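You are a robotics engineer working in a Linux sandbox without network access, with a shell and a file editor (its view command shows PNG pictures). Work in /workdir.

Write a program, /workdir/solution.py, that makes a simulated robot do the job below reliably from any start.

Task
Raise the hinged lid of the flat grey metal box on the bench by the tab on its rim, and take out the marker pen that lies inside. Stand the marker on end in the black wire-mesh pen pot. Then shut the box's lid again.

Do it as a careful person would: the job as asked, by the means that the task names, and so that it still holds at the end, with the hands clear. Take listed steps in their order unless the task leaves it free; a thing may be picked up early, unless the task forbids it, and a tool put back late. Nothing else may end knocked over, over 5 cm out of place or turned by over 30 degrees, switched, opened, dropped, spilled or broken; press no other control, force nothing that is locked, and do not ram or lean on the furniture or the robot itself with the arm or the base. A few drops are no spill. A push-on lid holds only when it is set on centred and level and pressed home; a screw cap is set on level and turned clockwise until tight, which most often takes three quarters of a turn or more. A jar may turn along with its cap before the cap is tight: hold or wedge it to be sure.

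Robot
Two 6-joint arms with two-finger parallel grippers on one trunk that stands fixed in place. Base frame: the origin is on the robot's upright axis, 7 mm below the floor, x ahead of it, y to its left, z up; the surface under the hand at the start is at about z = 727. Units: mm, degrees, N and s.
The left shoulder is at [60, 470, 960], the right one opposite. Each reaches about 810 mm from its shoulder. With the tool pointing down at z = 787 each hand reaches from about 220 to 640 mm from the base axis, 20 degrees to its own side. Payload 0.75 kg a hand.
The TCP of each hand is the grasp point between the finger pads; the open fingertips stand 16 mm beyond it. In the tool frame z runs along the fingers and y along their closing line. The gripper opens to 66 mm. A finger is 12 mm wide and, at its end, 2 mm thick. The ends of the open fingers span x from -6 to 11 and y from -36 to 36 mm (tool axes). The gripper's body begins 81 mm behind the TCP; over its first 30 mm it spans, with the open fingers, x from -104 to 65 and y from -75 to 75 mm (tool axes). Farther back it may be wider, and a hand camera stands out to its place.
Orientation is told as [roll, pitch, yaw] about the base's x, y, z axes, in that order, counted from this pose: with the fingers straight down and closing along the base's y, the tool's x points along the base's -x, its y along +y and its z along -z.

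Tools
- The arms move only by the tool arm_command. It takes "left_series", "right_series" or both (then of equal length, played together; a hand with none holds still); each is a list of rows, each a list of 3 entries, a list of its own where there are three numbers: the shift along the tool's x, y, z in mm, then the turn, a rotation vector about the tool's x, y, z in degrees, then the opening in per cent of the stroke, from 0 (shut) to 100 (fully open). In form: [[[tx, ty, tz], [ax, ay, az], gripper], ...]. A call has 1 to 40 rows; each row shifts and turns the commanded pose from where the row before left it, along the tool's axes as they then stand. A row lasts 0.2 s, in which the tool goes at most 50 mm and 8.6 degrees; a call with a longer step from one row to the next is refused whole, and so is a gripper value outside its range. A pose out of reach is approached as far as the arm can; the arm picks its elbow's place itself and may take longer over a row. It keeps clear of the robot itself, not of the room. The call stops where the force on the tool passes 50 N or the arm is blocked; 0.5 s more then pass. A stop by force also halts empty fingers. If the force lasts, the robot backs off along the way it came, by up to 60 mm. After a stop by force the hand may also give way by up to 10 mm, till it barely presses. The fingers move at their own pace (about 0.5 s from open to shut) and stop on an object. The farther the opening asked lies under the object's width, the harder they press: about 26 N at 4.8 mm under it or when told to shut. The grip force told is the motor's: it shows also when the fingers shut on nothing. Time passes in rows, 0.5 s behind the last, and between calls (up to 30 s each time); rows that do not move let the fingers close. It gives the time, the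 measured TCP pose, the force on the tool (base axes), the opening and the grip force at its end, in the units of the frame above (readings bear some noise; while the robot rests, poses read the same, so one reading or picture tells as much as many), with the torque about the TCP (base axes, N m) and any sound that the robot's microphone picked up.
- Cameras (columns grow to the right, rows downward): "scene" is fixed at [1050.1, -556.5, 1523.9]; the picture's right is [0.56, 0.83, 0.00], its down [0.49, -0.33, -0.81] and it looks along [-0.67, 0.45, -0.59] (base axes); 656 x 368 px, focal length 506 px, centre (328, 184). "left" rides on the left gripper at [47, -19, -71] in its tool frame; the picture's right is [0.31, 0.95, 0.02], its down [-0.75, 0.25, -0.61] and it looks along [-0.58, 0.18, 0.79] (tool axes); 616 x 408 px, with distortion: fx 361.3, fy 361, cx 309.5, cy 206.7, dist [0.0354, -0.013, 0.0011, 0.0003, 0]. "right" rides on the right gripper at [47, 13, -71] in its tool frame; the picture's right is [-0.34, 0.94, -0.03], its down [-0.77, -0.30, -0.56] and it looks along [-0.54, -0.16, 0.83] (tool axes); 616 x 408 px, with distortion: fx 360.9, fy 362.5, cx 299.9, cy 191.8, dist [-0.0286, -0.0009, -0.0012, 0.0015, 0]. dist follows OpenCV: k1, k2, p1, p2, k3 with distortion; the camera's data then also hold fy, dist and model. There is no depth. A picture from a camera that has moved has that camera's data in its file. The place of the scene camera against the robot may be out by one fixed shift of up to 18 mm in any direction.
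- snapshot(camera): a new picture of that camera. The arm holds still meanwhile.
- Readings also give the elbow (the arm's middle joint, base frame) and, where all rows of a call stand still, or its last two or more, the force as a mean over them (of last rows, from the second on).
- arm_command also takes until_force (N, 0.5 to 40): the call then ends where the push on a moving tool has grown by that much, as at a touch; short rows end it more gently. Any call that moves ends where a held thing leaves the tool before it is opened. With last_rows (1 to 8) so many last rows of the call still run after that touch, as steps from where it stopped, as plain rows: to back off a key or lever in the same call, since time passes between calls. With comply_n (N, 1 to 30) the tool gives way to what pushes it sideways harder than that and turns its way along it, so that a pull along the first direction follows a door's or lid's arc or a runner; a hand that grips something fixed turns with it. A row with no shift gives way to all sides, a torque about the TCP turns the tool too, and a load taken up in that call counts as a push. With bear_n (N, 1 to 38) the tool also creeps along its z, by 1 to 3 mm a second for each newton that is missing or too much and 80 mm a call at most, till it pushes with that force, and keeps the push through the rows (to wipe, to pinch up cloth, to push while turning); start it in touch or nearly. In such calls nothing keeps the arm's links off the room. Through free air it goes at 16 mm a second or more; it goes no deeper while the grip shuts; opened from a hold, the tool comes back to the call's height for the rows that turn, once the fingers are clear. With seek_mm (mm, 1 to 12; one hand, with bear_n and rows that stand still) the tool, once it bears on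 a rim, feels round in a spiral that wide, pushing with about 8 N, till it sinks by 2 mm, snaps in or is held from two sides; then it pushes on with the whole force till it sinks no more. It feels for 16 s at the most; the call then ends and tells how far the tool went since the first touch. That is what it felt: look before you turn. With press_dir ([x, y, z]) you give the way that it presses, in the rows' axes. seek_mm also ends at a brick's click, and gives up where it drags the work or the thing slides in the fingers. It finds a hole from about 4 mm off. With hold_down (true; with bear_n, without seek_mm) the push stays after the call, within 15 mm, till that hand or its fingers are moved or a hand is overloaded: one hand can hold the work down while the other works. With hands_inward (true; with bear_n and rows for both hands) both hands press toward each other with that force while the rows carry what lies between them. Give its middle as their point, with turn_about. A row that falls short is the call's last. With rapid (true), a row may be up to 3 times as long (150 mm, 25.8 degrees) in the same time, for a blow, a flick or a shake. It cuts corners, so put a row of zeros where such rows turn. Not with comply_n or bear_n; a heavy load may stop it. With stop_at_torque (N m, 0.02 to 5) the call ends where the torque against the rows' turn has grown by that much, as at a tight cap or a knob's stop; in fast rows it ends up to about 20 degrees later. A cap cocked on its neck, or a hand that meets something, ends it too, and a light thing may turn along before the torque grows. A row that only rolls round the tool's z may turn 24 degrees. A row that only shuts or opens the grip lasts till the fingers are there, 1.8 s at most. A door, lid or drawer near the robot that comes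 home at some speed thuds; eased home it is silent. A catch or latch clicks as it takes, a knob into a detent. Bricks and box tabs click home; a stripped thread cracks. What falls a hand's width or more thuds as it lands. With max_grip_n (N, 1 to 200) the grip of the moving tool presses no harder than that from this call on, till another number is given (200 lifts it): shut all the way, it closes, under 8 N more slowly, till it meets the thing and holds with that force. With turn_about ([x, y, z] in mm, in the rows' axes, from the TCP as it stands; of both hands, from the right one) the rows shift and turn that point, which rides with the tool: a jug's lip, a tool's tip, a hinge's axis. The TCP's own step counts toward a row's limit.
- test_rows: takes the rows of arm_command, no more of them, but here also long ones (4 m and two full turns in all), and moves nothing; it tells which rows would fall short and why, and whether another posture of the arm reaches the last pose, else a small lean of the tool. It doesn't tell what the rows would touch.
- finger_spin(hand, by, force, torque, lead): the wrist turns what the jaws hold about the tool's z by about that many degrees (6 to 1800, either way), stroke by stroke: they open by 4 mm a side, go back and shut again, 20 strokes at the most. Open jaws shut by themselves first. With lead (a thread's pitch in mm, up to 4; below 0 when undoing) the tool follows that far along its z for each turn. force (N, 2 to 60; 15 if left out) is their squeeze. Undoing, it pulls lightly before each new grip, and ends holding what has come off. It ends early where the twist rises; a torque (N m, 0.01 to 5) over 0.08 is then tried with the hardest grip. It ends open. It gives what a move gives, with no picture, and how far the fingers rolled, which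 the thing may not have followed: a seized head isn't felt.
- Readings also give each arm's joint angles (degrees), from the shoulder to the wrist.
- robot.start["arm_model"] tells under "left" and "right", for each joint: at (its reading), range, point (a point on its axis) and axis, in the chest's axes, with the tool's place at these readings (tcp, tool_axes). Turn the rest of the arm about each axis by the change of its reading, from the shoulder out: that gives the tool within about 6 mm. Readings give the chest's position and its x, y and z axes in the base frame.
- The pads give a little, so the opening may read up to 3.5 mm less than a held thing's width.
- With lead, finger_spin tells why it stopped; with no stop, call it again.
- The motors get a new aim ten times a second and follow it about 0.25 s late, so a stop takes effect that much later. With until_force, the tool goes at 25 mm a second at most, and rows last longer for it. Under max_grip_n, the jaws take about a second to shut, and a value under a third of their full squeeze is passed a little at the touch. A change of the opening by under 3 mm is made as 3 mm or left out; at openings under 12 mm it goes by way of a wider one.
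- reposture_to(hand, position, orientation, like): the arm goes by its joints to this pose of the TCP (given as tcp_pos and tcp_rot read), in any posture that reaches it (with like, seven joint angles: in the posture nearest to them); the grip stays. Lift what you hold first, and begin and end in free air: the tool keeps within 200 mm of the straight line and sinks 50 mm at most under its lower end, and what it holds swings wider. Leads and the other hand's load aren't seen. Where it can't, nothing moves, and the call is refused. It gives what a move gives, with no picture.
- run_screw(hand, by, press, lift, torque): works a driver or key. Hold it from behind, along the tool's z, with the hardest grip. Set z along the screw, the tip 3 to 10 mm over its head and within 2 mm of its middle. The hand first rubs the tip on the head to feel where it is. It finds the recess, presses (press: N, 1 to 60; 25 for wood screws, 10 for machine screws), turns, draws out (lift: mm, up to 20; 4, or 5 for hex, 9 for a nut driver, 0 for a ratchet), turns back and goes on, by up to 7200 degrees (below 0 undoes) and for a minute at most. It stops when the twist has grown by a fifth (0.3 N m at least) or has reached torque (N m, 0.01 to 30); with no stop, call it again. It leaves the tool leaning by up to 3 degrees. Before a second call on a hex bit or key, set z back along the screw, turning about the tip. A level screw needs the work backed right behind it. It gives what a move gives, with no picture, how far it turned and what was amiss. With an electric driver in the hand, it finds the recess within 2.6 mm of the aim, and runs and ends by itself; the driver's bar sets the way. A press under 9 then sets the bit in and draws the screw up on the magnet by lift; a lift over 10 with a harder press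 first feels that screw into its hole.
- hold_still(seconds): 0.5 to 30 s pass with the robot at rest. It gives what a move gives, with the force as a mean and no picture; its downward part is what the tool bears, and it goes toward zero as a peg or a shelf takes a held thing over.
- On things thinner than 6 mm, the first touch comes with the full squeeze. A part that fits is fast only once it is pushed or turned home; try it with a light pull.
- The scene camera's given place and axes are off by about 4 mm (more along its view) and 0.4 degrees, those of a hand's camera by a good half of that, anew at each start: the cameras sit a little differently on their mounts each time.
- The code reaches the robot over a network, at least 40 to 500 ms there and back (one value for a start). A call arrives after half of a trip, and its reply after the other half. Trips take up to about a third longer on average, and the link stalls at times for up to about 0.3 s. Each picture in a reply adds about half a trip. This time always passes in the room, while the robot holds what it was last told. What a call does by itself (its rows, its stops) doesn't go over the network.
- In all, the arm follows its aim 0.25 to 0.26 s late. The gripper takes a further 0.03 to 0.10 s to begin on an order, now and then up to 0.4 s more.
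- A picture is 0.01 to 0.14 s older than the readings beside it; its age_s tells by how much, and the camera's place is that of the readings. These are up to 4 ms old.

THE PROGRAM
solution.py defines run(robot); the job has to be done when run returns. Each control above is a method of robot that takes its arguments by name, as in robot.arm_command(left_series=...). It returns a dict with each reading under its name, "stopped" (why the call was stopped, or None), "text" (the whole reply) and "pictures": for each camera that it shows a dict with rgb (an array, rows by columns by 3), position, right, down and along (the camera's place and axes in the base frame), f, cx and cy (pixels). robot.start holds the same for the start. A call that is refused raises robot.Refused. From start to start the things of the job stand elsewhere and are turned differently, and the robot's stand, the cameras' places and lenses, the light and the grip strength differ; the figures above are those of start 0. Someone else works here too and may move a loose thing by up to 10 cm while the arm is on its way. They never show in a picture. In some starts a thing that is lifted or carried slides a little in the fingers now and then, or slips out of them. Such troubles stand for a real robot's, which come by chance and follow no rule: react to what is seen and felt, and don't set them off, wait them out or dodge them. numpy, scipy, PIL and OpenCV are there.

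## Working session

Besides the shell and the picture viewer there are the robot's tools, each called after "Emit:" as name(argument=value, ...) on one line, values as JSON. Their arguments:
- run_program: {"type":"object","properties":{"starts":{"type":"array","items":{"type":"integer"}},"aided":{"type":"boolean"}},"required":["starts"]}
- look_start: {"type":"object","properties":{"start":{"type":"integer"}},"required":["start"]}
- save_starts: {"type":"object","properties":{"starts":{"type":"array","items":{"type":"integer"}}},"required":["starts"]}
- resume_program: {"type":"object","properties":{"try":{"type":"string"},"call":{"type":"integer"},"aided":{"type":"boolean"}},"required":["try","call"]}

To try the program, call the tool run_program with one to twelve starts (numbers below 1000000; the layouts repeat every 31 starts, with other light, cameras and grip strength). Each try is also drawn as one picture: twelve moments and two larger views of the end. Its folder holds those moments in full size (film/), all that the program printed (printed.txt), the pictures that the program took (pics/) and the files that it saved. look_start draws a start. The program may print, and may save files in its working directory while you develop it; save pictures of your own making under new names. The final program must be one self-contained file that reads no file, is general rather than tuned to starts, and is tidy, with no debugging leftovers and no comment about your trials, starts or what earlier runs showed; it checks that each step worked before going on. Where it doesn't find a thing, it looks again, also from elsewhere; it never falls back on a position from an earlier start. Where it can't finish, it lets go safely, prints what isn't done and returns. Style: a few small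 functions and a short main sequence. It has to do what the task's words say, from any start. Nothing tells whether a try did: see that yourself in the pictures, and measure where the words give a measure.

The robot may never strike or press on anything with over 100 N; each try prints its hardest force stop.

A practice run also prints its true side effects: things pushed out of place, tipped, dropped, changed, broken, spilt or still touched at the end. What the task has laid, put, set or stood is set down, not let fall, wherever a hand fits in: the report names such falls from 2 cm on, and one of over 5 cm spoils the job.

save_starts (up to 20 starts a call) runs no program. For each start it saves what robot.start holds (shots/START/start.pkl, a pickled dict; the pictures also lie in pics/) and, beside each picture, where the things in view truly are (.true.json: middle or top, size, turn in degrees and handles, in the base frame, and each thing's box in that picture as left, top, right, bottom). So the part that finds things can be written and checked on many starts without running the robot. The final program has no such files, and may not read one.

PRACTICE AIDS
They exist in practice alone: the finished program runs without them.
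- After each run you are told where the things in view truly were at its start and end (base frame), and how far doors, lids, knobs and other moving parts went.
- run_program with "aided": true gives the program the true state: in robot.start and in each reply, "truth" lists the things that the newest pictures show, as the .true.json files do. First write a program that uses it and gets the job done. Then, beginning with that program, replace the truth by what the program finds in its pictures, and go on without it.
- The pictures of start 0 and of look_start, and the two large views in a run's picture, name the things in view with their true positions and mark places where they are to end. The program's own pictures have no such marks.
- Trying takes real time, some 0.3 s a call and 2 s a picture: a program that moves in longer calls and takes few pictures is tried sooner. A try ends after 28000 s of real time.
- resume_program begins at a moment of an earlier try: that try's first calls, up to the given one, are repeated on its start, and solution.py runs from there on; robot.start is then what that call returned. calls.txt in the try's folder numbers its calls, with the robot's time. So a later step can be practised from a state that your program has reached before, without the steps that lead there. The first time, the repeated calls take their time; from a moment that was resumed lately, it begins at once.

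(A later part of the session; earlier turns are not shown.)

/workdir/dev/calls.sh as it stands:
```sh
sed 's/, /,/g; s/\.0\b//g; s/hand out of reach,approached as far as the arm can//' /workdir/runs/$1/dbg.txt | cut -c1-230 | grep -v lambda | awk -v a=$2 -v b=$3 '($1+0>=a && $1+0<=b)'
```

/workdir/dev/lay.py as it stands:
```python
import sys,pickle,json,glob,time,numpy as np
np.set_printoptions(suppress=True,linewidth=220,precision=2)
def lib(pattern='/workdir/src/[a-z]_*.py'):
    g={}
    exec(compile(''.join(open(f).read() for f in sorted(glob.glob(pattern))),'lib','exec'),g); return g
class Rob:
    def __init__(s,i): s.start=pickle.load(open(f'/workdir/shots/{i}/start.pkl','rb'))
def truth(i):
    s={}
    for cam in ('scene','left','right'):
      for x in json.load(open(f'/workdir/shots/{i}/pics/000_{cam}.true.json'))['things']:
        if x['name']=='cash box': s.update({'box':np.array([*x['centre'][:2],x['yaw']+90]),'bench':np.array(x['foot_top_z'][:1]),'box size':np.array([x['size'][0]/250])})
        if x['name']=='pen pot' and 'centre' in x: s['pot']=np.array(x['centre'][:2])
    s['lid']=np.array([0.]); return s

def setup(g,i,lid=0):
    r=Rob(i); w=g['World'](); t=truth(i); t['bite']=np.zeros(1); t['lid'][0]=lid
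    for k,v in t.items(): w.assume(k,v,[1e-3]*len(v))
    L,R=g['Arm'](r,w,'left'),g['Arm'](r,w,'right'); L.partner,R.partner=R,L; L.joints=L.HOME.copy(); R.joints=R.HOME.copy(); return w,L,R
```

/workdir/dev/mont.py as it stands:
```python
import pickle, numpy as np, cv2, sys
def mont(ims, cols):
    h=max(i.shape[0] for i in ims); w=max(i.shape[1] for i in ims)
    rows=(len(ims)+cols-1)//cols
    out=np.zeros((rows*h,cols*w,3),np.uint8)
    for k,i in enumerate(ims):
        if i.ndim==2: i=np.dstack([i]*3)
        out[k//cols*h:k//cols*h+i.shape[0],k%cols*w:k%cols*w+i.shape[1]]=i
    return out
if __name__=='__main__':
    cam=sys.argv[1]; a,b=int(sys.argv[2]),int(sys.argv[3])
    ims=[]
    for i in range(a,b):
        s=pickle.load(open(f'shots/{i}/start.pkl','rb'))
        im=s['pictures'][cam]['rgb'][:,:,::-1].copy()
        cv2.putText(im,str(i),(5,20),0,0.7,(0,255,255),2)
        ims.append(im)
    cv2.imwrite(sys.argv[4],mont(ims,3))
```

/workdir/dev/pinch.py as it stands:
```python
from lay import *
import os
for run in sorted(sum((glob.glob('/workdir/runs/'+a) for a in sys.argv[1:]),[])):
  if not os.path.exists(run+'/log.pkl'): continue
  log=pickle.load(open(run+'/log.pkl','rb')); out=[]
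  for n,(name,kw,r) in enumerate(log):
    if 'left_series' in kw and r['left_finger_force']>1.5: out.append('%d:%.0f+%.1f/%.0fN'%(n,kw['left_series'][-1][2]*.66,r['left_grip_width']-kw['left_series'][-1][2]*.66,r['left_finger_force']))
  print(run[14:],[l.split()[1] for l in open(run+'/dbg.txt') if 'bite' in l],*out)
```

```bash
cd /workdir && sh dev/brief.sh '027*' | cut -c1-400; ls runs/027_start28 | head -30; cat dev/per.py
```

```text
== 027_start23
B(-0,536,72) P[328,-233,761] b82 p76 b75 b87 b85 b59 B(19.8,536,72) M[457,69,725],-88,0 b71 c+1.3 B(41.5,536,72) b66 c+1.3 B(69,537,71) M[457,68,725],-88,0 b84 c+0.9 r-1-5 B(105,537,71) b79 p61 b75 #15L86 c_r60$1 b90 #17L86 c#18:1.2 cy-1z-4 cy+2z+1 B(105,537,72) M[327,-230,911],166,92 p63 M[327,-230,911],167,92 p67 #21H83 #22H59 cy+2z+1 M[330,-231,783],-41,90 p59 M[330,-230,783],1,90 p55 #25S78 b7
== 027_start24
B(-0,519,112) P[363,-229,776] b76 p78 b79 b87 b78 b60 B(19.4,520,112) M[435,130,740],-102,0 b68 c+1.3 B(39.8,525,110) M[440,128,740],-102,0 b66 c+1.9 B(64.7,528,109) M[443,127,740],-103,0 b66 c-1.9 r0-6 B(105,528,109) b79 p61 b77 #15L88 c_r50$1 b84 #17L83 c#18:1.2 cy+0z-2 cy+1z+2 M[359,-242,923],169,92 p59 M[359,-242,923],172,92 p64 #21H75 #22H71 cy-0z+3 M[366,-234,798],-177,91 p57 M[368,-234,798]
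== 027_start25
B(-0,483,-43) P[244,-241,760] b99 p82 b77 b83 b81 b62 B(19.3,483,-43) M[396,-25,724],-102,0 b41! B(39.3,483,-43) M[396,-26,724],-101,0 b61 c+3.3 B(65.3,486,-45) M[399,-27,724],-101,0 b71 c-2.1 r1-5 B(105,486,-45) b78 p66 b75 #15L87 c_r70$1 b61 #17L67 c#18:1.3 cy+1z-3 cy-1z-4 M[241,-234,905],90,85 p60 p78 #21H84 #22H71 cy-3z-0 M[249,-239,786],125,87 p54 M[250,-242,782],158,90 p58 #25S83 b75 b69 b78
== 027_start26
B(-0,495,-47) P[303,-194,765] b61 p76 b72 b82 b80 b63 B(19.7,495,-47) M[414,-31,729],-101,0 b59 c+2.2 B(40.9,500,-49) M[419,-32,729],-102,0 b52 c+1.4 B(67,501,-50) M[420,-33,729],-102,0 b76 c+0.9 r0-3 B(105,502,-50) M[421,-33,729],-102,0 b71 p67 b73 #15L84 c_r70$1 b77 #17L72 M[452,-85,730],-95,54 c#18:0.6 b86 #20L22 
   the marker has moved
  p67 b77 #23L62 c_r80$19 b70 #25L92 c#26:1.3 cy-2z-2 cy-2z+3 M[309,-194,907],-86,87 p63 p62 #29H57 #30H66 cy-3z+3 M[307,-182,788],-101,90 p42! M[310,-177,787],-106,91 p62 #33S91 b68 b57 b65 cbite+5.9 B(71.1,502,-50) b71 c+0.5 B(40.3,502,-50) b52 c-4.1 B(16.7,502,-51) b69 c+0.3 r0-5 B(-0,503,-51) b69
== 027_start27
B(-0,480,0) P[277,-356,767] b92 p72 b75 b81 b79 b73 B(19.2,481,-1) M[392,10,731],-97,0 b68 c+1.7 B(40.3,481,-1) b52 c+0.2 B(67.9,481,-1) b78 c+0.7 r0-4 B(105,481,-1) b78 p62 b74 #15L85 c_r70$1 b65 #17L77 c#18:1.3 cy-0z-1 cy+1z-0 M[272,-348,910],135,89 p67 M[272,-348,910],132,89 p76 #21H67 #22H82 cy-2z+1 M[281,-348,794],126,89 p54 M[283,-350,789],85,90 p55 #25S83 b76 b67 b68 cbite+5.7 B(69.6,480,0)
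== 027_start28
B(-0,507,21) P[333,-282,777] b91 p76 b83 b69 b72 b63 B(19.3,510,22) M[433,-2,741],-73,0 b61 c+1.2 B(41.3,510,22) b59 c+0.6 B(71.5,510,22) b72 c+4.5 r-1-5 B(105,510,22) b67 p61 b80 #15L82 c_r60$1 b79 #17L73 c#18:1.3 cy-2z-2 cy+3z+5 B(105,517,28) M[328,-284,921],-141,91 p65 M[328,-284,921],-147,91 p69 #21H85 #22H70 cy+1z+5 M[334,-281,800],85,90 p61 M[334,-282,800],31,90 p57 #25S84 b61 b62 b60 cbite+
== 027_start29
B(-0,499,-46) P[275,-371,776] b86 p78 b81 b91 b75 b63 B(19.8,499,-46) M[421,-23,739],-106,0 b51 c+2.2 B(41.9,502,-48) M[423,-25,739],-106,0 b61 c+0.7 B(69.4,502,-48) b65 c+1.6 r0-6 B(105,504,-49) M[426,-26,739],-107,0 b67 p72 b69 #15L79 c_r70$1 b78 #17L64 M[402,11,739],-108,0 c#18:0.3 b87 #20L22 
   the marker has moved
  p71 b69 #23L82 c_r80$4 b80 #25L65 c#26:1.1 cy-0z-4 cy+1z+2 B(105,505,-48) M[279,-374,910],70,79 p66 M[279,-374,910],71,79 p69 #29H79 #30H67 cy-1z+7 M[275,-368,799],107,83 p53 M[273,-354,797],102,71 p63 #33S87 b68 b54 b71 cbite+7.1 B(70.5,505,-48) b62 c-2.0 B(40.2,505,-48) b52 c-2.5 B(16.6,505,-48) b57 c-0.9 r0-6 B(-0,505,-48) b80
calls.txt
dbg.txt
film
film.png
fit001.jpg
fit002.jpg
fit003.jpg
fit004.jpg
fit005.jpg
fit006.jpg
fit007.jpg
fit008.jpg
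fit009.jpg
fit010.jpg
fit011.jpg
fit012.jpg
fit013.jpg
fit014.jpg
fit015.jpg
fit016.jpg
fit017.jpg
fit018.jpg
fit019.jpg
fit020.jpg
fit021.jpg
fit022.jpg
fit023.jpg
fit024.jpg
fit025.jpg
fit026.jpg
from lay import *
log=pickle.load(open(f'/workdir/runs/{sys.argv[1]}/log.pkl','rb'))
for n in range(int(sys.argv[2]),int(sys.argv[3])+1):
    name,kw,r=log[n]
    if name!='arm_command': continue
    s=next(iter(kw))[:-7]
    print(n,s[0],len(kw[s+'_series']),r[s+'_tcp_pos'],r[s+'_ft_force'][2],r[s+'_grip_width'],r[s+'_finger_force'],*[str(t.get('pivot') or (t['centre'],t.get('yaw'),t.get('tilt'))).replace('.0','') for t in r.get('truth',[]) if t['name'] in('marker pen','cash box lid')])
```

```bash
cd /workdir/dev && python3 per.py 027_start28 40 96; python3 per.py 027_start24 76 96; cat moves.py
```

```text
41 r 13 [446.1, -10.3, 848.9] 2.2 66.0 0.0 [510, 22, 779] ([433, -2, 741], -73, 0)
43 r 8 [451.6, -49.4, 760.9] 4.8 40.0 0.2 [510, 22, 779] ([433, -2, 741], -73, 0)
45 r 4 [449.7, -51.0, 749.8] 6.9 40.1 0.4 [510, 22, 779] ([433, -2, 741], -73, 0)
46 r 3 [449.5, -50.9, 749.7] 6.5 25.2 0.0 [513, 24, 779] ([435, -1, 741], -74, 0)
47 r 3 [453.4, -48.2, 749.8] 10.8 25.5 0.7 [515, 26, 779] ([437, 2, 741], -73, 0)
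48 r 3 [453.7, -47.9, 749.8] 11.5 19.0 33.1 [517, 28, 779] ([437, 2, 741], -73, 0)
49 r 9 [452.6, -50.2, 867.9] -9.9 18.9 33.2 [517, 28, 779] ([435, 0, 859], -72, 0)
50 r 32 [325.0, -291.3, 967.2] 0.5 18.9 32.3 [517, 28, 779] ([327, -281, 921], -132, 92)
51 l 25 [262.0, -110.8, 1005.5] -3.6 66.0 0.1 [517, 28, 779] ([328, -284, 921], -141, 91)
53 l 25 [454.9, -100.0, 1006.0] 1.4 66.0 0.0 [517, 28, 779] ([328, -284, 921], -147, 91)
55 r 2 [328.8, -288.3, 965.7] -3.3 18.9 32.5 [517, 28, 779] ([332, -283, 919], 141, 90)
56 r 9 [333.4, -290.8, 860.4] 9.1 18.9 33.4 [517, 28, 779] ([334, -281, 814], 146, 90)
57 r 7 [334.2, -290.8, 846.0] 16.9 18.9 33.4 [517, 28, 779] ([334, -281, 800], 85, 90)
59 r 3 [332.2, -292.5, 840.4] 7.1 31.8 0.1 [517, 28, 779] ([334, -282, 800], 31, 90)
60 r 7 [308.8, -304.9, 861.9] -12.9 31.8 0.1 [517, 28, 779] ([334, -282, 800], 31, 90)
61 r 31 [307.8, -297.0, 958.6] -8.9 31.8 0.1 [517, 28, 779] ([334, -282, 800], 31, 90)
62 l 30 [350.9, 386.5, 1153.2] 8.0 66.0 0.0 [517, 28, 779] ([334, -282, 800], 31, 90)
63 r 35 [300.2, -387.1, 958.8] -2.9 65.8 0.1 [517, 28, 779] ([334, -282, 800], 31, 90)
65 r 13 [343.7, -396.2, 1150.6] -9.1 65.8 0.1 [517, 28, 779] ([334, -282, 800], 31, 90)
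66 l 13 [370.6, 85.2, 1060.9] -5.9 66.0 0.0 [517, 28, 779] ([334, -282, 800], 31, 90)
68 l 25 [563.9, 65.5, 990.1] -0.5 36.0 0.0 [517, 28, 779] ([334, -282, 800], 31, 90)
70 l 4 [550.5, 61.8, 951.1] 5.8 36.0 0.1 [517, 28, 779] ([334, -282, 800], 31, 90)
72 l 4 [548.2, 62.0, 941.2] 7.4 36.4 1.1 [517, 28, 779] ([334, -282, 800], 31, 90)
73 l 3 [549.9, 63.6, 943.8] 6.5 18.7 0.8 [514, 27, 779] ([334, -282, 800], 31, 90)
74 l 6 [553.4, 65.5, 942.0] 11.5 19.2 2.7 [514, 27, 779] ([334, -282, 800], 31, 90)
75 l 4 [532.6, 61.5, 947.3] -0.3 18.5 1.5 [511, 27, 779] ([334, -282, 800], 31, 90)
76 l 4 [513.5, 54.5, 949.5] -4.5 18.5 0.3 [511, 26, 779] ([334, -282, 800], 31, 90)
77 l 5 [492.6, 50.1, 950.2] -6.4 18.5 1.6 [511, 27, 779] ([334, -282, 800], 31, 90)
78 l 4 [472.5, 45.6, 944.2] -6.6 18.5 0.4 [511, 26, 779] ([334, -282, 800], 31, 90)
79 l 4 [453.0, 38.0, 941.2] 7.6 18.9 1.5 [511, 26, 779] ([334, -282, 800], 31, 90)
81 l 4 [429.8, 32.8, 933.0] 8.8 22.1 0.9 [511, 27, 779] ([334, -282, 800], 31, 90)
82 l 4 [412.8, 28.4, 916.6] 7.8 21.8 0.1 [525, 30, 779] ([334, -282, 800], 31, 90)
83 l 3 [399.0, 22.9, 907.8] 4.4 21.9 0.8 [525, 30, 779] ([334, -282, 800], 31, 90)
84 l 4 [382.3, 17.5, 895.9] 4.8 21.9 0.1 [525, 30, 779] ([334, -282, 800], 31, 90)
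86 l 4 [368.8, 12.6, 879.7] 4.2 21.9 0.5 [525, 30, 779] ([334, -282, 800], 31, 90)
87 l 3 [359.5, 8.4, 863.6] 4.1 21.9 0.1 [525, 30, 779] ([334, -282, 800], 31, 90)
88 l 4 [348.7, 6.2, 845.8] 3.8 25.2 0.7 [525, 30, 779] ([334, -282, 800], 31, 90)
90 l 4 [345.1, 2.2, 824.8] 6.7 29.2 0.9 [525, 30, 779] ([334, -282, 800], 31, 90)
91 l 6 [340.8, -1.4, 805.7] 7.1 33.2 0.1 [525, 30, 779] ([334, -282, 800], 31, 90)
92 l 15 [341.3, -6.9, 787.0] 7.9 39.4 0.2 [525, 30, 779] ([334, -282, 800], 31, 90)
93 l 3 [341.4, -6.7, 786.8] 6.9 48.5 0.0 [525, 30, 779] ([334, -282, 800], 31, 90)
94 l 3 [327.7, -9.7, 782.0] -12.1 48.5 0.1 [525, 30, 779] ([334, -282, 800], 31, 90)
95 l 7 [316.3, -14.5, 858.2] -10.7 48.5 0.1 [525, 30, 779] ([334, -282, 800], 31, 90)
96 l 25 [294.3, 87.9, 1007.1] -6.2 66.0 0.0 [525, 30, 779] ([334, -282, 800], 31, 90)
76 l 7 [583.5, 125.6, 958.2] 6.2 19.6 1.6 [528, 109, 781] ([368, -234, 798], 40, 90)
77 l 7 [559.2, 124.0, 962.9] -9.1 19.2 0.4 [528, 109, 781] ([368, -234, 798], 40, 90)
78 l 4 [537.3, 128.6, 964.2] 1.7 19.2 0.5 [528, 109, 781] ([368, -234, 798], 40, 90)
79 l 4 [515.4, 132.2, 962.1] 1.4 22.3 0.7 [528, 109, 781] ([368, -234, 798], 40, 90)
80 l 4 [491.4, 138.6, 958.6] 0.3 22.3 0.3 [528, 109, 781] ([368, -234, 798], 40, 90)
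81 l 4 [473.4, 146.2, 953.0] -1.3 22.3 0.3 [528, 109, 781] ([368, -234, 798], 40, 90)
83 l 5 [448.9, 155.5, 941.9] 3.3 22.7 1.8 [528, 109, 781] ([368, -234, 798], 40, 90)
84 l 5 [428.7, 164.2, 919.8] 10.4 25.9 0.4 [539, 104, 781] ([368, -234, 798], 40, 90)
85 l 4 [413.6, 171.1, 902.9] 7.9 25.7 0.0 [539, 104, 781] ([368, -234, 798], 40, 90)
86 l 3 [399.4, 175.7, 891.4] 7.3 25.9 0.5 [539, 104, 781] ([368, -234, 798], 40, 90)
88 l 3 [385.9, 178.5, 879.8] 6.3 25.9 0.7 [539, 104, 781] ([368, -234, 798], 40, 90)
89 l 4 [372.8, 181.0, 862.3] 6.3 25.9 0.6 [539, 104, 781] ([368, -234, 798], 40, 90)
90 l 4 [362.1, 183.3, 843.1] 6.3 25.7 0.0 [539, 104, 781] ([368, -234, 798], 40, 90)
92 l 4 [358.0, 183.5, 824.9] 11.5 25.7 0.1 [539, 104, 781] ([368, -234, 798], 40, 90)
93 l 7 [353.3, 184.0, 804.3] 8.7 28.7 0.0 [539, 104, 781] ([368, -234, 798], 40, 90)
94 l 17 [350.3, 183.3, 782.6] 11.3 28.7 0.0 [539, 104, 781] ([368, -234, 798], 40, 90)
95 l 3 [350.3, 183.3, 782.6] 8.7 40.7 0.0 [539, 104, 781] ([368, -234, 798], 40, 90)
96 l 3 [335.2, 184.3, 782.6] -0.4 40.7 0.0 [539, 104, 781] ([368, -234, 798], 40, 90)
from lay import *
for run in sorted(glob.glob('/workdir/runs/'+sys.argv[1])):
  log=pickle.load(open(run+'/log.pkl','rb')); last={}; out=[]
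  for n,(name,kw,r) in enumerate(log):
    for t in r.get('truth',[]):
        p=t.get('pivot') or t.get('centre'); k=t['name']
        if p is None or k not in ('cash box lid','craft case lid','pen pot') or (k=='pen pot' and t.get('size')!=[80,80,98]): continue
        if k in last and np.linalg.norm(np.subtract(p,last[k][0]))>2.5: out.append('%d-%d%s %s%s'%(last[k][1],n,next(iter(kw))[0],k[:2],np.subtract(p,last[k][0])[:2].astype(int).tolist()))
        last[k]=p,n
  print(run[14:],*out,sep='; ')
```

Emit:
run_program(starts=[65,66,68,76,79,84], aided=true)

```text
start 65: the program ran to its end; ended at 482 s after 144 calls; force stops 2, the hardest at 50 N; side effects: none; picture: runs/028_start65/film.png
truly, at the start (base frame, mm): cash box lid middle [380.0, 5.0, 788.0], turned to -0.0 degrees (shut 0.0, open 105.0); pen pot top [389.0, -196.0, 721.0], turned 71.0 degrees; pen pot middle [389.0, -196.0, 766.0], turned 71.0 degrees; orange carrying handle middle [427.0, -403.0, 787.0], turned to -0.0 degrees (shut 0.0, open 95.0); craft case lid middle [416.0, -404.0, 776.0], turned to -0.0 degrees (shut 0.0, open 112.0); cash box middle [383.0, 6.0, 742.0], turned -81.0 degrees; orange clasp middle [361.0, -411.0, 760.0], turned to -0.0 degrees (shut 0.0, open 80.0); card trimming middle [529.0, -312.0, 719.0], turned 68.0 degrees; craft case middle [414.0, -405.0, 743.0], turned -83.0 degrees; card trimming middle [548.0, -300.0, 719.0], turned 33.0 degrees; beige film offcut middle [519.0, -337.0, 717.0], its own corners [[510.0, -323.0, 717.0], [514.0, -352.0, 717.0], [528.0, -350.0, 717.0], [523.0, -321.0, 717.0]], 100% lying open; card trimming middle [544.0, -336.0, 719.0], turned -18.0 degrees; card trimming middle [557.0, -322.0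, 719.0], turned -50.0 degrees; green film offcut middle [558.0, -330.0, 718.0], its own corners [[540.0, -312.0, 718.0], [551.0, -353.0, 717.0], [576.0, -348.0, 719.0], [566.0, -305.0, 717.0]], 100% lying open; card trimming middle [550.0, -350.0, 719.0], turned -16.0 degrees; coral blossom sprig middle [661.0, -51.0, 755.0], turned -14.0 degrees
truly, at the end (base frame, mm): cash box lid middle [504.0, 24.0, 845.0], turned to 105.0 degrees (shut 0.0, open 105.0); marker pen middle [374.0, 4.0, 728.0], turned -81.0 degrees; pen pot top [389.0, -196.0, 721.0], turned 71.0 degrees; orange carrying handle middle [427.0, -403.0, 787.0], turned to -0.0 degrees (shut 0.0, open 95.0); craft case lid middle [416.0, -404.0, 776.0], turned to -0.0 degrees (shut 0.0, open 112.0); craft case middle [414.0, -405.0, 743.0], turned -83.0 degrees; pen pot middle [389.0, -196.0, 766.0], turned 71.0 degrees
truly, parts that move: cash box lid turns from 0 (shut) to 105 (open) degrees: -0 at the start, -0 to 105 on the way, 105 at the end; orange carrying handle turns from 0 (shut) to 95 (open) degrees: -0 at the start, -0 to -0 on the way, -0 at the end; craft case lid turns from 0 (shut) to 112 (open) degrees: -0 at the start, -0 to -0 on the way, -0 at the end; orange clasp turns from 0 (shut) to 80 (open) degrees: -0 at the start, -0 to -0 on the way, -0 at the end
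trying to stand the marker in the pot: the marker has moved
trying to stand the marker in the pot: the marker has moved
trying to stand the marker in the pot: the marker has moved
trying to stand the marker in the pot: the marker has moved
trying to stand the marker in the pot: the marker has moved
trying to stand the marker in the pot: the marker has moved
trying to stand the marker in the pot: the marker has moved
trying to stand the marker in the pot: the marker has moved
trying to stand the marker in the pot: the marker has moved
trying to stand the marker in the pot: the marker has moved
not done: stand the marker in the pot, shut the box

start 66: the program ran to its end; ended at 253 s after 101 calls; force stops 0; side effects: none; picture: runs/028_start66/film.png
truly, at the start (base frame, mm): cash box lid middle [385.0, 90.0, 806.0], turned to -0.0 degrees (shut 0.0, open 105.0); pen pot top [399.0, -97.0, 734.0], turned -67.0 degrees; pen pot middle [399.0, -97.0, 779.0], turned -67.0 degrees; orange carrying handle middle [445.0, -305.0, 800.0], turned to -0.0 degrees (shut 0.0, open 95.0); craft case lid middle [435.0, -307.0, 789.0], turned to -0.0 degrees (shut 0.0, open 112.0); orange clasp middle [380.0, -316.0, 773.0], turned to -0.0 degrees (shut 0.0, open 80.0); cash box middle [389.0, 90.0, 757.0], turned -90.0 degrees; craft case middle [433.0, -307.0, 756.0], turned -80.0 degrees; card trimming middle [542.0, -227.0, 732.0], turned 69.0 degrees; beige film offcut middle [532.0, -253.0, 730.0], its own corners [[522.0, -239.0, 730.0], [528.0, -268.0, 730.0], [541.0, -266.0, 730.0], [536.0, -237.0, 730.0]], 100% lying open; card trimming middle [560.0, -215.0, 732.0], turned 33.0 degrees; pink film offcut middle [536.0, -284.0, 730.0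], its own corners [[530.0, -277.0, 730.0], [533.0, -293.0, 730.0], [543.0, -291.0, 730.0], [540.0, -275.0, 730.0]], 100% lying open; card trimming middle [557.0, -253.0, 732.0], turned -15.0 degrees; card trimming middle [570.0, -238.0, 732.0], turned -49.0 degrees; green film offcut middle [571.0, -245.0, 731.0], its own corners [[553.0, -227.0, 732.0], [564.0, -269.0, 730.0], [589.0, -263.0, 734.0], [579.0, -221.0, 730.0]], 100% lying open; card trimming middle [563.0, -262.0, 732.0], turned -55.0 degrees
truly, at the end (base frame, mm): cash box lid middle [412.0, 81.0, 806.0], turned to -0.0 degrees (shut 0.0, open 105.0); marker pen middle [406.0, -82.0, 800.0], turned 67.0 degrees; pen pot top [399.0, -97.0, 734.0], turned -67.0 degrees; orange carrying handle middle [445.0, -305.0, 800.0], turned to -0.0 degrees (shut 0.0, open 95.0); craft case lid middle [435.0, -307.0, 789.0], turned to -0.0 degrees (shut 0.0, open 112.0); craft case middle [433.0, -307.0, 756.0], turned -80.0 degrees
truly, parts that move: cash box lid turns from 0 (shut) to 105 (open) degrees: -0 at the start, -0 to 105 on the way, -0 at the end; orange carrying handle turns from 0 (shut) to 95 (open) degrees: -0 at the start, -0 to -0 on the way, -0 at the end; craft case lid turns from 0 (shut) to 112 (open) degrees: -0 at the start, -0 to -0 on the way, -0 at the end; orange clasp turns from 0 (shut) to 80 (open) degrees: -0 at the start, -0 to -0 on the way, -0 at the end

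start 68: the program ran to its end; ended at 257 s after 100 calls; force stops 0; side effects: none; picture: runs/028_start68/film.png
truly, at the start (base frame, mm): cash box lid middle [395.0, -19.0, 787.0], turned to -0.0 degrees (shut 0.0, open 105.0); pen pot top [376.0, -206.0, 721.0], turned 160.0 degrees; pen pot middle [376.0, -206.0, 766.0], turned 160.0 degrees; orange clasp middle [346.0, -381.0, 761.0], turned to -0.0 degrees (shut 0.0, open 80.0); orange carrying handle middle [402.0, -416.0, 788.0], turned to -0.0 degrees (shut 0.0, open 95.0); craft case lid middle [393.0, -411.0, 776.0], turned to -0.0 degrees (shut 0.0, open 112.0); cash box middle [398.0, -19.0, 742.0], turned -89.0 degrees; craft case middle [391.0, -410.0, 743.0], turned -122.0 degrees; card trimming middle [511.0, -346.0, 719.0], turned 62.0 degrees; beige film offcut middle [498.0, -370.0, 717.0], its own corners [[490.0, -356.0, 717.0], [492.0, -385.0, 717.0], [505.0, -385.0, 717.0], [503.0, -355.0, 717.0]], 100% lying open; card trimming middle [530.0, -336.0, 720.0], turned 27.0 degrees; card trimming middle [523.0, -373.0, 719.0], turned -24.0 degrees; card trimming middle [537.0, -360.0, 720.0], turned -55.0 degrees; green film offcut middle [538.0, -367.0, 718.0], its own corners [[521.0, -347.0, 718.0], [528.0, -390.0, 717.0], [554.0, -388.0, 720.0], [548.0, -344.0, 717.0]], 100% lying open; card trimming middle [527.0, -387.0, 720.0], turned -22.0 degrees; card trimming middle [512.0, -407.0, 720.0], turned -27.0 degrees
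truly, at the end (base frame, mm): cash box lid middle [402.0, -18.0, 787.0], turned to -0.0 degrees (shut 0.0, open 105.0); marker pen middle [372.0, -188.0, 788.0], turned 103.0 degrees; pen pot top [376.0, -206.0, 721.0], turned 160.0 degrees; orange carrying handle middle [402.0, -416.0, 788.0], turned to -0.0 degrees (shut 0.0, open 95.0); craft case lid middle [393.0, -411.0, 776.0], turned to -0.0 degrees (shut 0.0, open 112.0); craft case middle [391.0, -410.0, 743.0], turned -122.0 degrees; pen pot middle [376.0, -206.0, 766.0], turned 160.0 degrees
truly, parts that move: cash box lid turns from 0 (shut) to 105 (open) degrees: -0 at the start, -0 to 105 on the way, -0 at the end; orange clasp turns from 0 (shut) to 80 (open) degrees: -0 at the start, -0 to -0 on the way, -0 at the end; orange carrying handle turns from 0 (shut) to 95 (open) degrees: -0 at the start, -0 to -0 on the way, -0 at the end; craft case lid turns from 0 (shut) to 112 (open) degrees: -0 at the start, -0 to -0 on the way, -0 at the end

start 76: the program ran to its end; ended at 240 s after 98 calls; force stops 0; side effects: none; picture: runs/028_start76/film.png
truly, at the start (base frame, mm): cash box lid middle [379.0, 45.0, 787.0], turned to -0.0 degrees (shut 0.0, open 105.0); pen pot top [403.0, -152.0, 715.0], turned -37.0 degrees; pen pot middle [403.0, -152.0, 760.0], turned -37.0 degrees; cash box middle [383.0, 45.0, 738.0], turned -92.0 degrees; orange carrying handle middle [440.0, -373.0, 781.0], turned to -0.0 degrees (shut 0.0, open 95.0); craft case lid middle [432.0, -380.0, 770.0], turned to -0.0 degrees (shut 0.0, open 112.0); orange clasp middle [392.0, -418.0, 754.0], turned to -0.0 degrees (shut 0.0, open 80.0); craft case middle [431.0, -381.0, 737.0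], turned -47.0 degrees; card trimming middle [549.0, -272.0, 712.0], turned 71.0 degrees; beige film offcut middle [540.0, -297.0, 711.0], its own corners [[530.0, -284.0, 711.0], [536.0, -313.0, 711.0], [549.0, -310.0, 711.0], [543.0, -282.0, 711.0]], 100% lying open; card trimming middle [567.0, -259.0, 713.0], turned 36.0 degrees; card trimming middle [565.0, -296.0, 713.0], turned -13.0 degrees; pink film offcut middle [546.0, -329.0, 711.0], its own corners [[539.0, -322.0, 711.0], [542.0, -338.0, 711.0], [553.0, -336.0, 711.0], [549.0, -319.0, 711.0]], 100% lying open; card trimming middle [578.0, -281.0, 713.0], turned -47.0 degrees; green film offcut middle [579.0, -288.0, 712.0], its own corners [[560.0, -271.0, 713.0], [572.0, -312.0, 711.0], [598.0, -306.0, 715.0], [586.0, -264.0, 711.0]], 100% lying open; coral blossom sprig middle [667.0, -4.0, 749.0], turned -11.0 degrees
truly, at the end (base frame, mm): cash box lid middle [425.0, 43.0, 787.0], turned to -0.0 degrees (shut 0.0, open 105.0); marker pen middle [415.0, -141.0, 781.0], turned 72.0 degrees; pen pot top [403.0, -152.0, 715.0], turned -37.0 degrees; orange carrying handle middle [440.0, -373.0, 781.0], turned to -0.0 degrees (shut 0.0, open 95.0); craft case lid middle [432.0, -380.0, 770.0], turned to -0.0 degrees (shut 0.0, open 112.0); orange clasp middle [392.0, -418.0, 754.0], turned to -0.0 degrees (shut 0.0, open 80.0); craft case middle [431.0, -381.0, 737.0], turned -47.0 degrees
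truly, parts that move: cash box lid turns from 0 (shut) to 105 (open) degrees: -0 at the start, -0 to 105 on the way, -0 at the end; orange carrying handle turns from 0 (shut) to 95 (open) degrees: -0 at the start, -0 to -0 on the way, -0 at the end; craft case lid turns from 0 (shut) to 112 (open) degrees: -0 at the start, -0 to -0 on the way, -0 at the end; orange clasp turns from 0 (shut) to 80 (open) degrees: -0 at the start, -0 to -0 on the way, -0 at the end

start 79: the program ran to its end; ended at 319 s after 121 calls; force stops 0; side effects: none; picture: runs/028_start79/film.png
truly, at the start (base frame, mm): cash box lid middle [354.0, 27.0, 783.0], turned to -0.0 degrees (shut 0.0, open 105.0); cash box middle [357.0, 27.0, 737.0], turned -89.0 degrees; pen pot middle [304.0, -280.0, 760.0], turned -134.0 degrees; orange carrying handle middle [423.0, -409.0, 782.0], turned to -0.0 degrees (shut 0.0, open 95.0); craft case lid middle [414.0, -413.0, 770.0], turned to -0.0 degrees (shut 0.0, open 112.0)
truly, at the end (base frame, mm): cash box lid middle [362.0, 19.0, 783.0], turned to -0.0 degrees (shut 0.0, open 105.0); marker pen middle [320.0, -287.0, 782.0], turned -24.0 degrees; pen pot top [304.0, -280.0, 715.0], turned -134.0 degrees; orange carrying handle middle [423.0, -409.0, 782.0], turned to -0.0 degrees (shut 0.0, open 95.0); craft case lid middle [414.0, -413.0, 770.0], turned to -0.0 degrees (shut 0.0, open 112.0); pen pot middle [304.0, -280.0, 760.0], turned -134.0 degrees; craft case middle [412.0, -414.0, 737.0], turned -67.0 degrees
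truly, parts that move: cash box lid turns from 0 (shut) to 105 (open) degrees: -0 at the start, -0 to 105 on the way, -0 at the end; orange carrying handle turns from 0 (shut) to 95 (open) degrees: -0 at the start, -0 to -0 on the way, -0 at the end; craft case lid turns from 0 (shut) to 112 (open) degrees: -0 at the start, -0 to -0 on the way, -0 at the end; orange clasp turns from 0 (shut) to 80 (open) degrees: -0 at the start, -0 to -0 on the way, -0 at the end
trying to stand the marker in the pot: the marker has moved

start 84: the program ran to its end; ended at 253 s after 99 calls; force stops 0; side effects: none; picture: runs/028_start84/film.png
truly, at the start (base frame, mm): cash box lid middle [365.0, 145.0, 790.0], turned to -0.0 degrees (shut 0.0, open 105.0); pen pot top [349.0, -157.0, 725.0], turned 47.0 degrees; pen pot middle [349.0, -157.0, 770.0], turned 47.0 degrees; orange carrying handle middle [438.0, -291.0, 791.0], turned to -0.0 degrees (shut 0.0, open 95.0); craft case lid middle [433.0, -300.0, 780.0], turned to -0.0 degrees (shut 0.0, open 112.0); cash box middle [368.0, 146.0, 746.0], turned -80.0 degrees; craft case middle [432.0, -302.0, 747.0], turned -28.0 degrees; orange clasp middle [407.0, -349.0, 764.0], turned to -0.0 degrees (shut 0.0, open 80.0); card trimming middle [553.0, -172.0, 723.0], turned 73.0 degrees; beige film offcut middle [544.0, -197.0, 721.0], its own corners [[534.0, -185.0, 721.0], [541.0, -213.0, 721.0], [554.0, -210.0, 721.0], [547.0, -182.0, 721.0]], 100% lying open; card trimming middle [570.0, -158.0, 723.0], turned 38.0 degrees; pink film offcut middle [551.0, -229.0, 721.0], its own corners [[544.0, -222.0, 721.0], [548.0, -238.0, 721.0], [559.0, -235.0, 721.0], [555.0, -219.0, 721.0]], 100%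 lying open; card trimming middle [570.0, -195.0, 723.0], turned -11.0 degrees; card trimming middle [582.0, -180.0, 723.0], turned -45.0 degrees; green film offcut middle [583.0, -187.0, 722.0], its own corners [[564.0, -171.0, 723.0], [578.0, -211.0, 721.0], [602.0, -204.0, 725.0], [589.0, -162.0, 721.0]], 100% lying open; cream film offcut middle [559.0, -249.0, 726.0], its own corners [[572.0, -248.0, 723.0], [550.0, -240.0, 726.0], [550.0, -245.0, 733.0], [571.0, -252.0, 731.0]], 86% lying open
truly, at the end (base frame, mm): cash box lid middle [368.0, 147.0, 790.0], turned to -0.0 degrees (shut 0.0, open 105.0); marker pen middle [348.0, -155.0, 792.0], turned 38.0 degrees; pen pot top [349.0, -157.0, 725.0], turned 47.0 degrees; orange carrying handle middle [438.0, -291.0, 791.0], turned to -0.0 degrees (shut 0.0, open 95.0); craft case lid middle [433.0, -300.0, 780.0], turned to -0.0 degrees (shut 0.0, open 112.0); craft case middle [432.0, -302.0, 747.0], turned -28.0 degrees
truly, parts that move: cash box lid turns from 0 (shut) to 105 (open) degrees: -0 at the start, -0 to 105 on the way, -0 at the end; orange carrying handle turns from 0 (shut) to 95 (open) degrees: -0 at the start, -0 to -0 on the way, -0 at the end; craft case lid turns from 0 (shut) to 112 (open) degrees: -0 at the start, -0 to -0 on the way, -0 at the end; orange clasp turns from 0 (shut) to 80 (open) degrees: -0 at the start, -0 to -0 on the way, -0 at the end
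```

```bash
cd /workdir && python3 dev/moves.py '028*'; python3 dev/pinch.py '028*'; sh dev/brief.sh '028_start65' | cut -c1-600; sh dev/brief.sh '028_start76' | cut -c1-1000;  sh dev/brief.sh '028_start66' | cut -c1-1000; sh dev/brief.sh '028_start79' | cut -c1-1000
```

```text
028_start65; 73-74r ca[5, 0]; 77-78r ca[-4, -1]; 116-117r ca[5, 1]; 120-121r ca[-6, -1]
028_start66; 17-18l ca[3, -1]; 21-22l ca[5, -1]; 26-27l ca[4, -2]; 77-78l ca[-10, 1]; 84-85l ca[13, -1]
028_start68; 85-86l ca[4, -1]
028_start76; 20-21l ca[7, -1]; 25-26l ca[9, 0]; 26-27l ca[3, -2]; 72-73l ca[-6, 1]; 80-81l ca[18, -5]
028_start79; 12-13l ca[3, -2]; 114-115l ca[3, -4]
028_start84; 84-85l ca[6, 1]; 86-87l ca[-3, -1]
028_start65 []
028_start66 ['bite+4.6'] 77:18+1.2/3N 84:17+0.7/2N
028_start68 ['bite+4.5']
028_start76 ['bite+5.1'] 74:18+0.8/2N 92:22+-0.1/2N
028_start79 ['bite+0.0'] 113:32+4.2/19N 114:41+1.2/7N 115:45+1.2/2N
028_start84 ['bite+4.1'] 74:17+0.1/2N 75:17+0.1/2N 82:18+-0.1/2N 83:18+-0.3/4N 84:19+-0.8/5N
== 028_start65
B(-0,464,19) P[389,-196,766] b62 p65 b78 b78 b86 b74 B(18.9,464,19) M[383,6,730],-81,0 b69 c+1.3 B(41.5,464,19) b61 c+1.2 B(68.2,464,19) b76 c+0.5 r0-5 B(105,464,19) b78 p70 b62 #15L66 c_r80$4 B(105,465,19) M[383,6,730],-81,1 b57 #17L43 
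   the marker has moved
  B(105,464,19) M[383,6,730],-81,0 p69 b66 #20L69 c_r80$5 b62 #22L34 
   the marker has moved
  p67 b68 #25L72 c_r80$5 b58 #27L00 
   the marker has moved
  p68 b67 #30L71 c_r80$4 B(105,469,19) M[385,6,737],-81,5 b51 #32L39 
   the marker has moved
  <78 right row 2 (right hand): the force on the tool passed its limit at 50 N (th> B(105,464,18) M[383,5,730],-81,0 p68 b65 #35L72 c_r80$5 M[383,5,730],-81,1 b66 #37L34 
   the marker has moved
  M[383,5,730],-81,0 p67 b65 #40L71 c_r80$5 M[383,5,731],-81,1 b65 #42L43 
   the marker has moved
  M[383,5,730],-81,0 p69 b66 #45L71 c_r80$5 M[383,5,730],-81,1 b68 #47L43 
   the marker has moved
  M[383,5,730],-81,0 p69 b68 #50L66 c_r80$5 B(105,469,19) M[384,6,738],-81,6 b55 #52L39 
   the marker has moved
  <121 right row 2 (right hand): the force on the tool passed its limit at 50 N (th> B(105,463,18) M[374,4,728],-81,54 p69 b65 #55L68 c_r80$5 M[374,4,729],-81,53 b70 #57L35 
   the marker has moved
  M[374,4,728],-81,54 p69 b65 #60L67 c_r80$5 b49! #62L00 
   the marker has moved
  
   stand the marker in the pot,shut the box
 
== 028_start76
B(-0,471,42) b77 p73 P[403,-152,760] b76 b83 b83 b72 B(18.9,471,42) M[383,44,724],-92,0 b65 c+2.0 B(38.4,477,41) M[389,44,724],-92,0 b68 c+1.8 B(63,486,39) M[398,44,724],-93,0 b78 c-0.9 r-1-15 B(105,500,36) M[412,44,724],-95,0 b73 p65 b59 #15L87 c_r80$12 b92 #17L68 c#18:1.2 cy+0z-3 cy+3z+4 B(105,501,37) M[401,-169,889],43,77 p67 M[400,-171,889],38,79 p65 #21H82 #22H34 cy-1z+7 M[416,-158,783],41,82 p52 M[415,-141,781],72,80 p61 #25S89 b74 b64 b74 cbite+5.1 B(72.8,494,39) b66 c+3.4 B(35.9,515,33) b66 c-2.6 B(14.3,515,33) b74 c+3.4 r-1-7 B(-0,516,33) b80
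== 028_start66
B(-0,478,90) b78 p78 P[399,-97,779] b78 b86 b76 b68 B(18.6,478,89) M[390,88,743],-90,0 b66 c+0.8 B(38.7,485,87) M[397,87,743],-90,0 b66 c+2.1 B(62.8,492,85) M[404,86,743],-90,0 b78 c-2.6 r0-13 B(105,498,81) M[409,83,743],-91,0 b75 p67 b72 #15L77 c_r-70$15 b71 #17L72 c#18:1.0 cy-0z+1 cy-1z+1 B(105,498,82) M[399,-95,926],81,78 p61 p55 #21H69 #22H62 cy-1z-2 M[402,-89,802],69,78 p51 M[406,-82,800],67,71 p61 #25S94 b71 b74 b74 cbite+4.6 B(75.2,486,83) b58 c+2.7 B(38,502,81) b50 c-3.7 B(16.1,502,81) b72 c+0.9 r-2-10 B(-0,505,79) b77
== 028_start79
B(-0,440,29) P[304,-280,760] b84 p76 b78 b88 b86 b70 B(19,443,27) M[360,24,724],-88,0 b58 c+3.2 B(42.4,443,27) b74 c+1.3 B(69.7,443,27) b75 c+2.6 r0-5 B(105,443,27) b81 p67 b64 #15L75 c_r70$1 b75 #17L58 M[377,-19,724],-86,0 c#18:0.5 b78 #20L24 
   the marker has moved
  p67 b67 #23L50 b73 #25L19 b71 #27L71 c_r80$5 b79 #29L55 c#30:1.2 cy+1z+1 cy-1z+0 M[309,-289,899],-19,78 p54 M[309,-290,899],-19,78 p63 #33H61 #34H67 cy+5z+5 M[315,-285,783],-24,77 p44! M[320,-287,782],-24,72 p56 #37S56 b69 b70 b72 cbite+0.0 B(69,443,27) b75 c-2.1 B(39,443,27) b73 c+1.3 B(17.3,443,27) b66 c+3.5 <115 left thud> r-1-3 B(-0,448,23) b75
```

```bash
cd /workdir && sh dev/calls.sh 028_start65 34 58 | cut -c1-200; cat dev/sel.py
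```

```text
34 81 left 25 p [294.6,116.2,1032] q [50,7,88,15,77,21] F [11,-13,2] w 65.7 0
35 FIT 12 box 0.78 ok (0.61/36 0.62/37 0.78/79 0.78/79) [721.1] [391.8,6.6,9.3] [0.949] [104.9]
36 88.4 left 13 p [336.4,393.9,1146.7] q [14,-20,95,2,93,16] F [12,-4,9] w 65.7 0.1
37 91.8 right 13 p [360.6,-303.8,951.7] q [11,12,104,31,87,-24] F [3,0,6] w 66 0.2
38 FIT 13 pot 0.70 ok (0.70/46 0.72/49) [390.6,-201]
39 96.9 right 13 p [369.3,-86.3,966] q [39,27,75,31,79,27] F [-14,-13,-2] w 66 0
40 FIT 14 box 0.62 ok (0.44/10 0.52/18 0.62/33 0.68/40) [723] [383.1,5,8] [0.946] [105]
40 MARK 15 lying 0.66 [382.2,5.8,736] [0.14,-0.99,-0]
41 111.5 right 34 p [509.1,-12.7,854.7] q [43,60,32,9,73,125] F [-21,-21,7] w 66 0
42 FIT 16 box 0.57 ok [722.6] [380.7,2.9,7.7] [0.946] [105]
42 MARK 17 lying 0.43 [406,24.1,735.6] [-0.58,-0.81,-0]
43 116.3 left 13 p [341.6,397.9,1144.9] q [13,-20,95,2,92,16] F [-3,0,2] w 65.7 0
44 117.7 right 3 p [509.2,-12.7,854.7] q [43,60,32,9,74,125] F [-16,-16,8] w 66 0
45 119.9 right 7 p [502.4,-25.9,878.4] q [42,48,53,10,59,123] F [24,22,-1] w 66 0.1
46 122.3 right 8 p [507.8,-24.2,969.3] q [42,48,35,9,76,126] F [-25,-23,-8] w 66 0
47 128.2 right 25 p [356,-397.3,1141] q [14,-17,93,-1,91,13] F [13,3,7] w 66 0.2
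48 131.6 right 13 p [347.1,-319,935.7] q [10,13,106,30,88,-26] F [4,0,6] w 66 0.1
49 FIT 18 pot 0.69 ok (0.69/45 0.69/46) [382.9,-202.8]
50 136.8 right 13 p [360.1,-71.6,962.1] q [42,27,75,30,78,30] F [-13,-13,-2] w 66 0.1
51 FIT 19 box 0.66 ok (0.50/16 0.52/19 0.66/36 0.66/36) [723.2] [380.2,3.1,7.6] [0.946] [105]
51 MARK 20 lying 0.69 [379.4,3.7,736.2] [0.14,-0.99,-0]
52 151.2 right 34 p [503.6,-10.1,854.2] q [44,61,30,8,76,126] F [-17,-18,7] w 66 0.1
53 FIT 21 box 0.62 ok [722.8] [380.2,2.5,7.6] [0.946] [105]
53 MARK 22 lying 0.34 [406.4,26.4,735.8] [-0.57,-0.82,-0]
54 155.9 left 13 p [343.2,399.2,1142.4] q [13,-19,95,2,92,17] F [-4,2,-5] w 65.7 0.1
55 157.3 right 3 p [503.6,-10.1,854.2] q [44,61,30,8,76,126] F [-18,-20,8] w 66 0
56 159.5 right 7 p [499.6,-21.5,875.8] q [43,48,52,9,59,124] F [24,22,0] w 66 0
57 162 right 8 p [501.9,-20.2,969.8] q [43,47,36,8,76,127] F [-24,-24,-8] w 66 0
58 167.8 right 25 p [349,-395.2,1141.3] q [15,-18,94,-1,91,14] F [11,5,8] w 66 0.2
import sys,cv2
sys.path.insert(0,'/workdir/dev')
from mont import mont
L=[x.split(':') for x in sys.argv[2:]]
cv2.imwrite('/workdir/view/a.png',mont([cv2.imread(f'/workdir/runs/{sys.argv[1]}_start{s}/fit{int(n):03d}.jpg') for s,n in L],min(3,len(L))))
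```

```bash
cd /workdir && python3 dev/sel.py 028 65:15 65:16 65:17 65:22 65:27 65:32; grep GRASP runs/028_start65/dbg.txt | head -3; sh dev/calls.sh 028_start65 72 80 | cut -c1-260
```

```text
GRASP [41.4  0.  15.9] [-0.98, -0.0, -0.17] [ 49.9  50.8  71.8  10.   51.9 125.9]
GRASP [41.4  0.  15.9] [-0.98, -0.0, -0.17] [ 49.9  50.6  72.2  10.3  52.5 125.9]
GRASP [41.4  0.  15.9] [-0.98, -0.0, -0.17] [ 49.9  50.6  72.3  10.3  52.4 126.1]
72 215.4 right 13 p [354,-72.5,962.6] q [42,27,76,30,78,30] F [-14,-14,-3] w 66 0.1
73 FIT 29 box 0.67 ok (0.50/15 0.51/17 0.67/37 0.67/36) [721.5] [381.9,1.4,8] [0.946] [105]
73 MARK 30 lying 0.71 [381.4,2,734.5] [0.15,-0.99,-0]
74 230.2 right 34 p [514.2,-2.2,916.8] q [43,54,33,8,71,124] F [3,-1,30] w 66.1 0.1
75 FIT 31 box 0.51 ok [721.3] [381.5,0.9,7.9] [0.947] [104.9]
75 MARK 32 lying 0.39 [405.1,27.5,734.3] [-0.64,-0.77,-0]
76 234.9 left 13 p [341.4,399.7,1146.9] q [13,-20,95,2,92,17] F [10,-1,8] w 65.7 0
77 236.3 right 3 p [515.3,-2.5,916.1] q [43,54,33,8,71,124] F [6,2,32] w 66.1 0.1
78 237.6 right 7 p [514.5,-1.3,921.6] q [43,53,35,9,69,124] F [-25,-24,-4] w 66 0.1 NOTE ['stopped in row 2 (right hand): the force on the tool passed its limit at 50 N (the readings are from after the stop); the commanded pose is
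79 243.6 right 26 p [350.4,-399.6,1148.3] q [14,-19,94,-1,90,14] F [9,3,6] w 66 0
80 247 right 13 p [351.4,-315,940.7] q [11,12,106,29,87,-26] F [3,1,6] w 66 0
```

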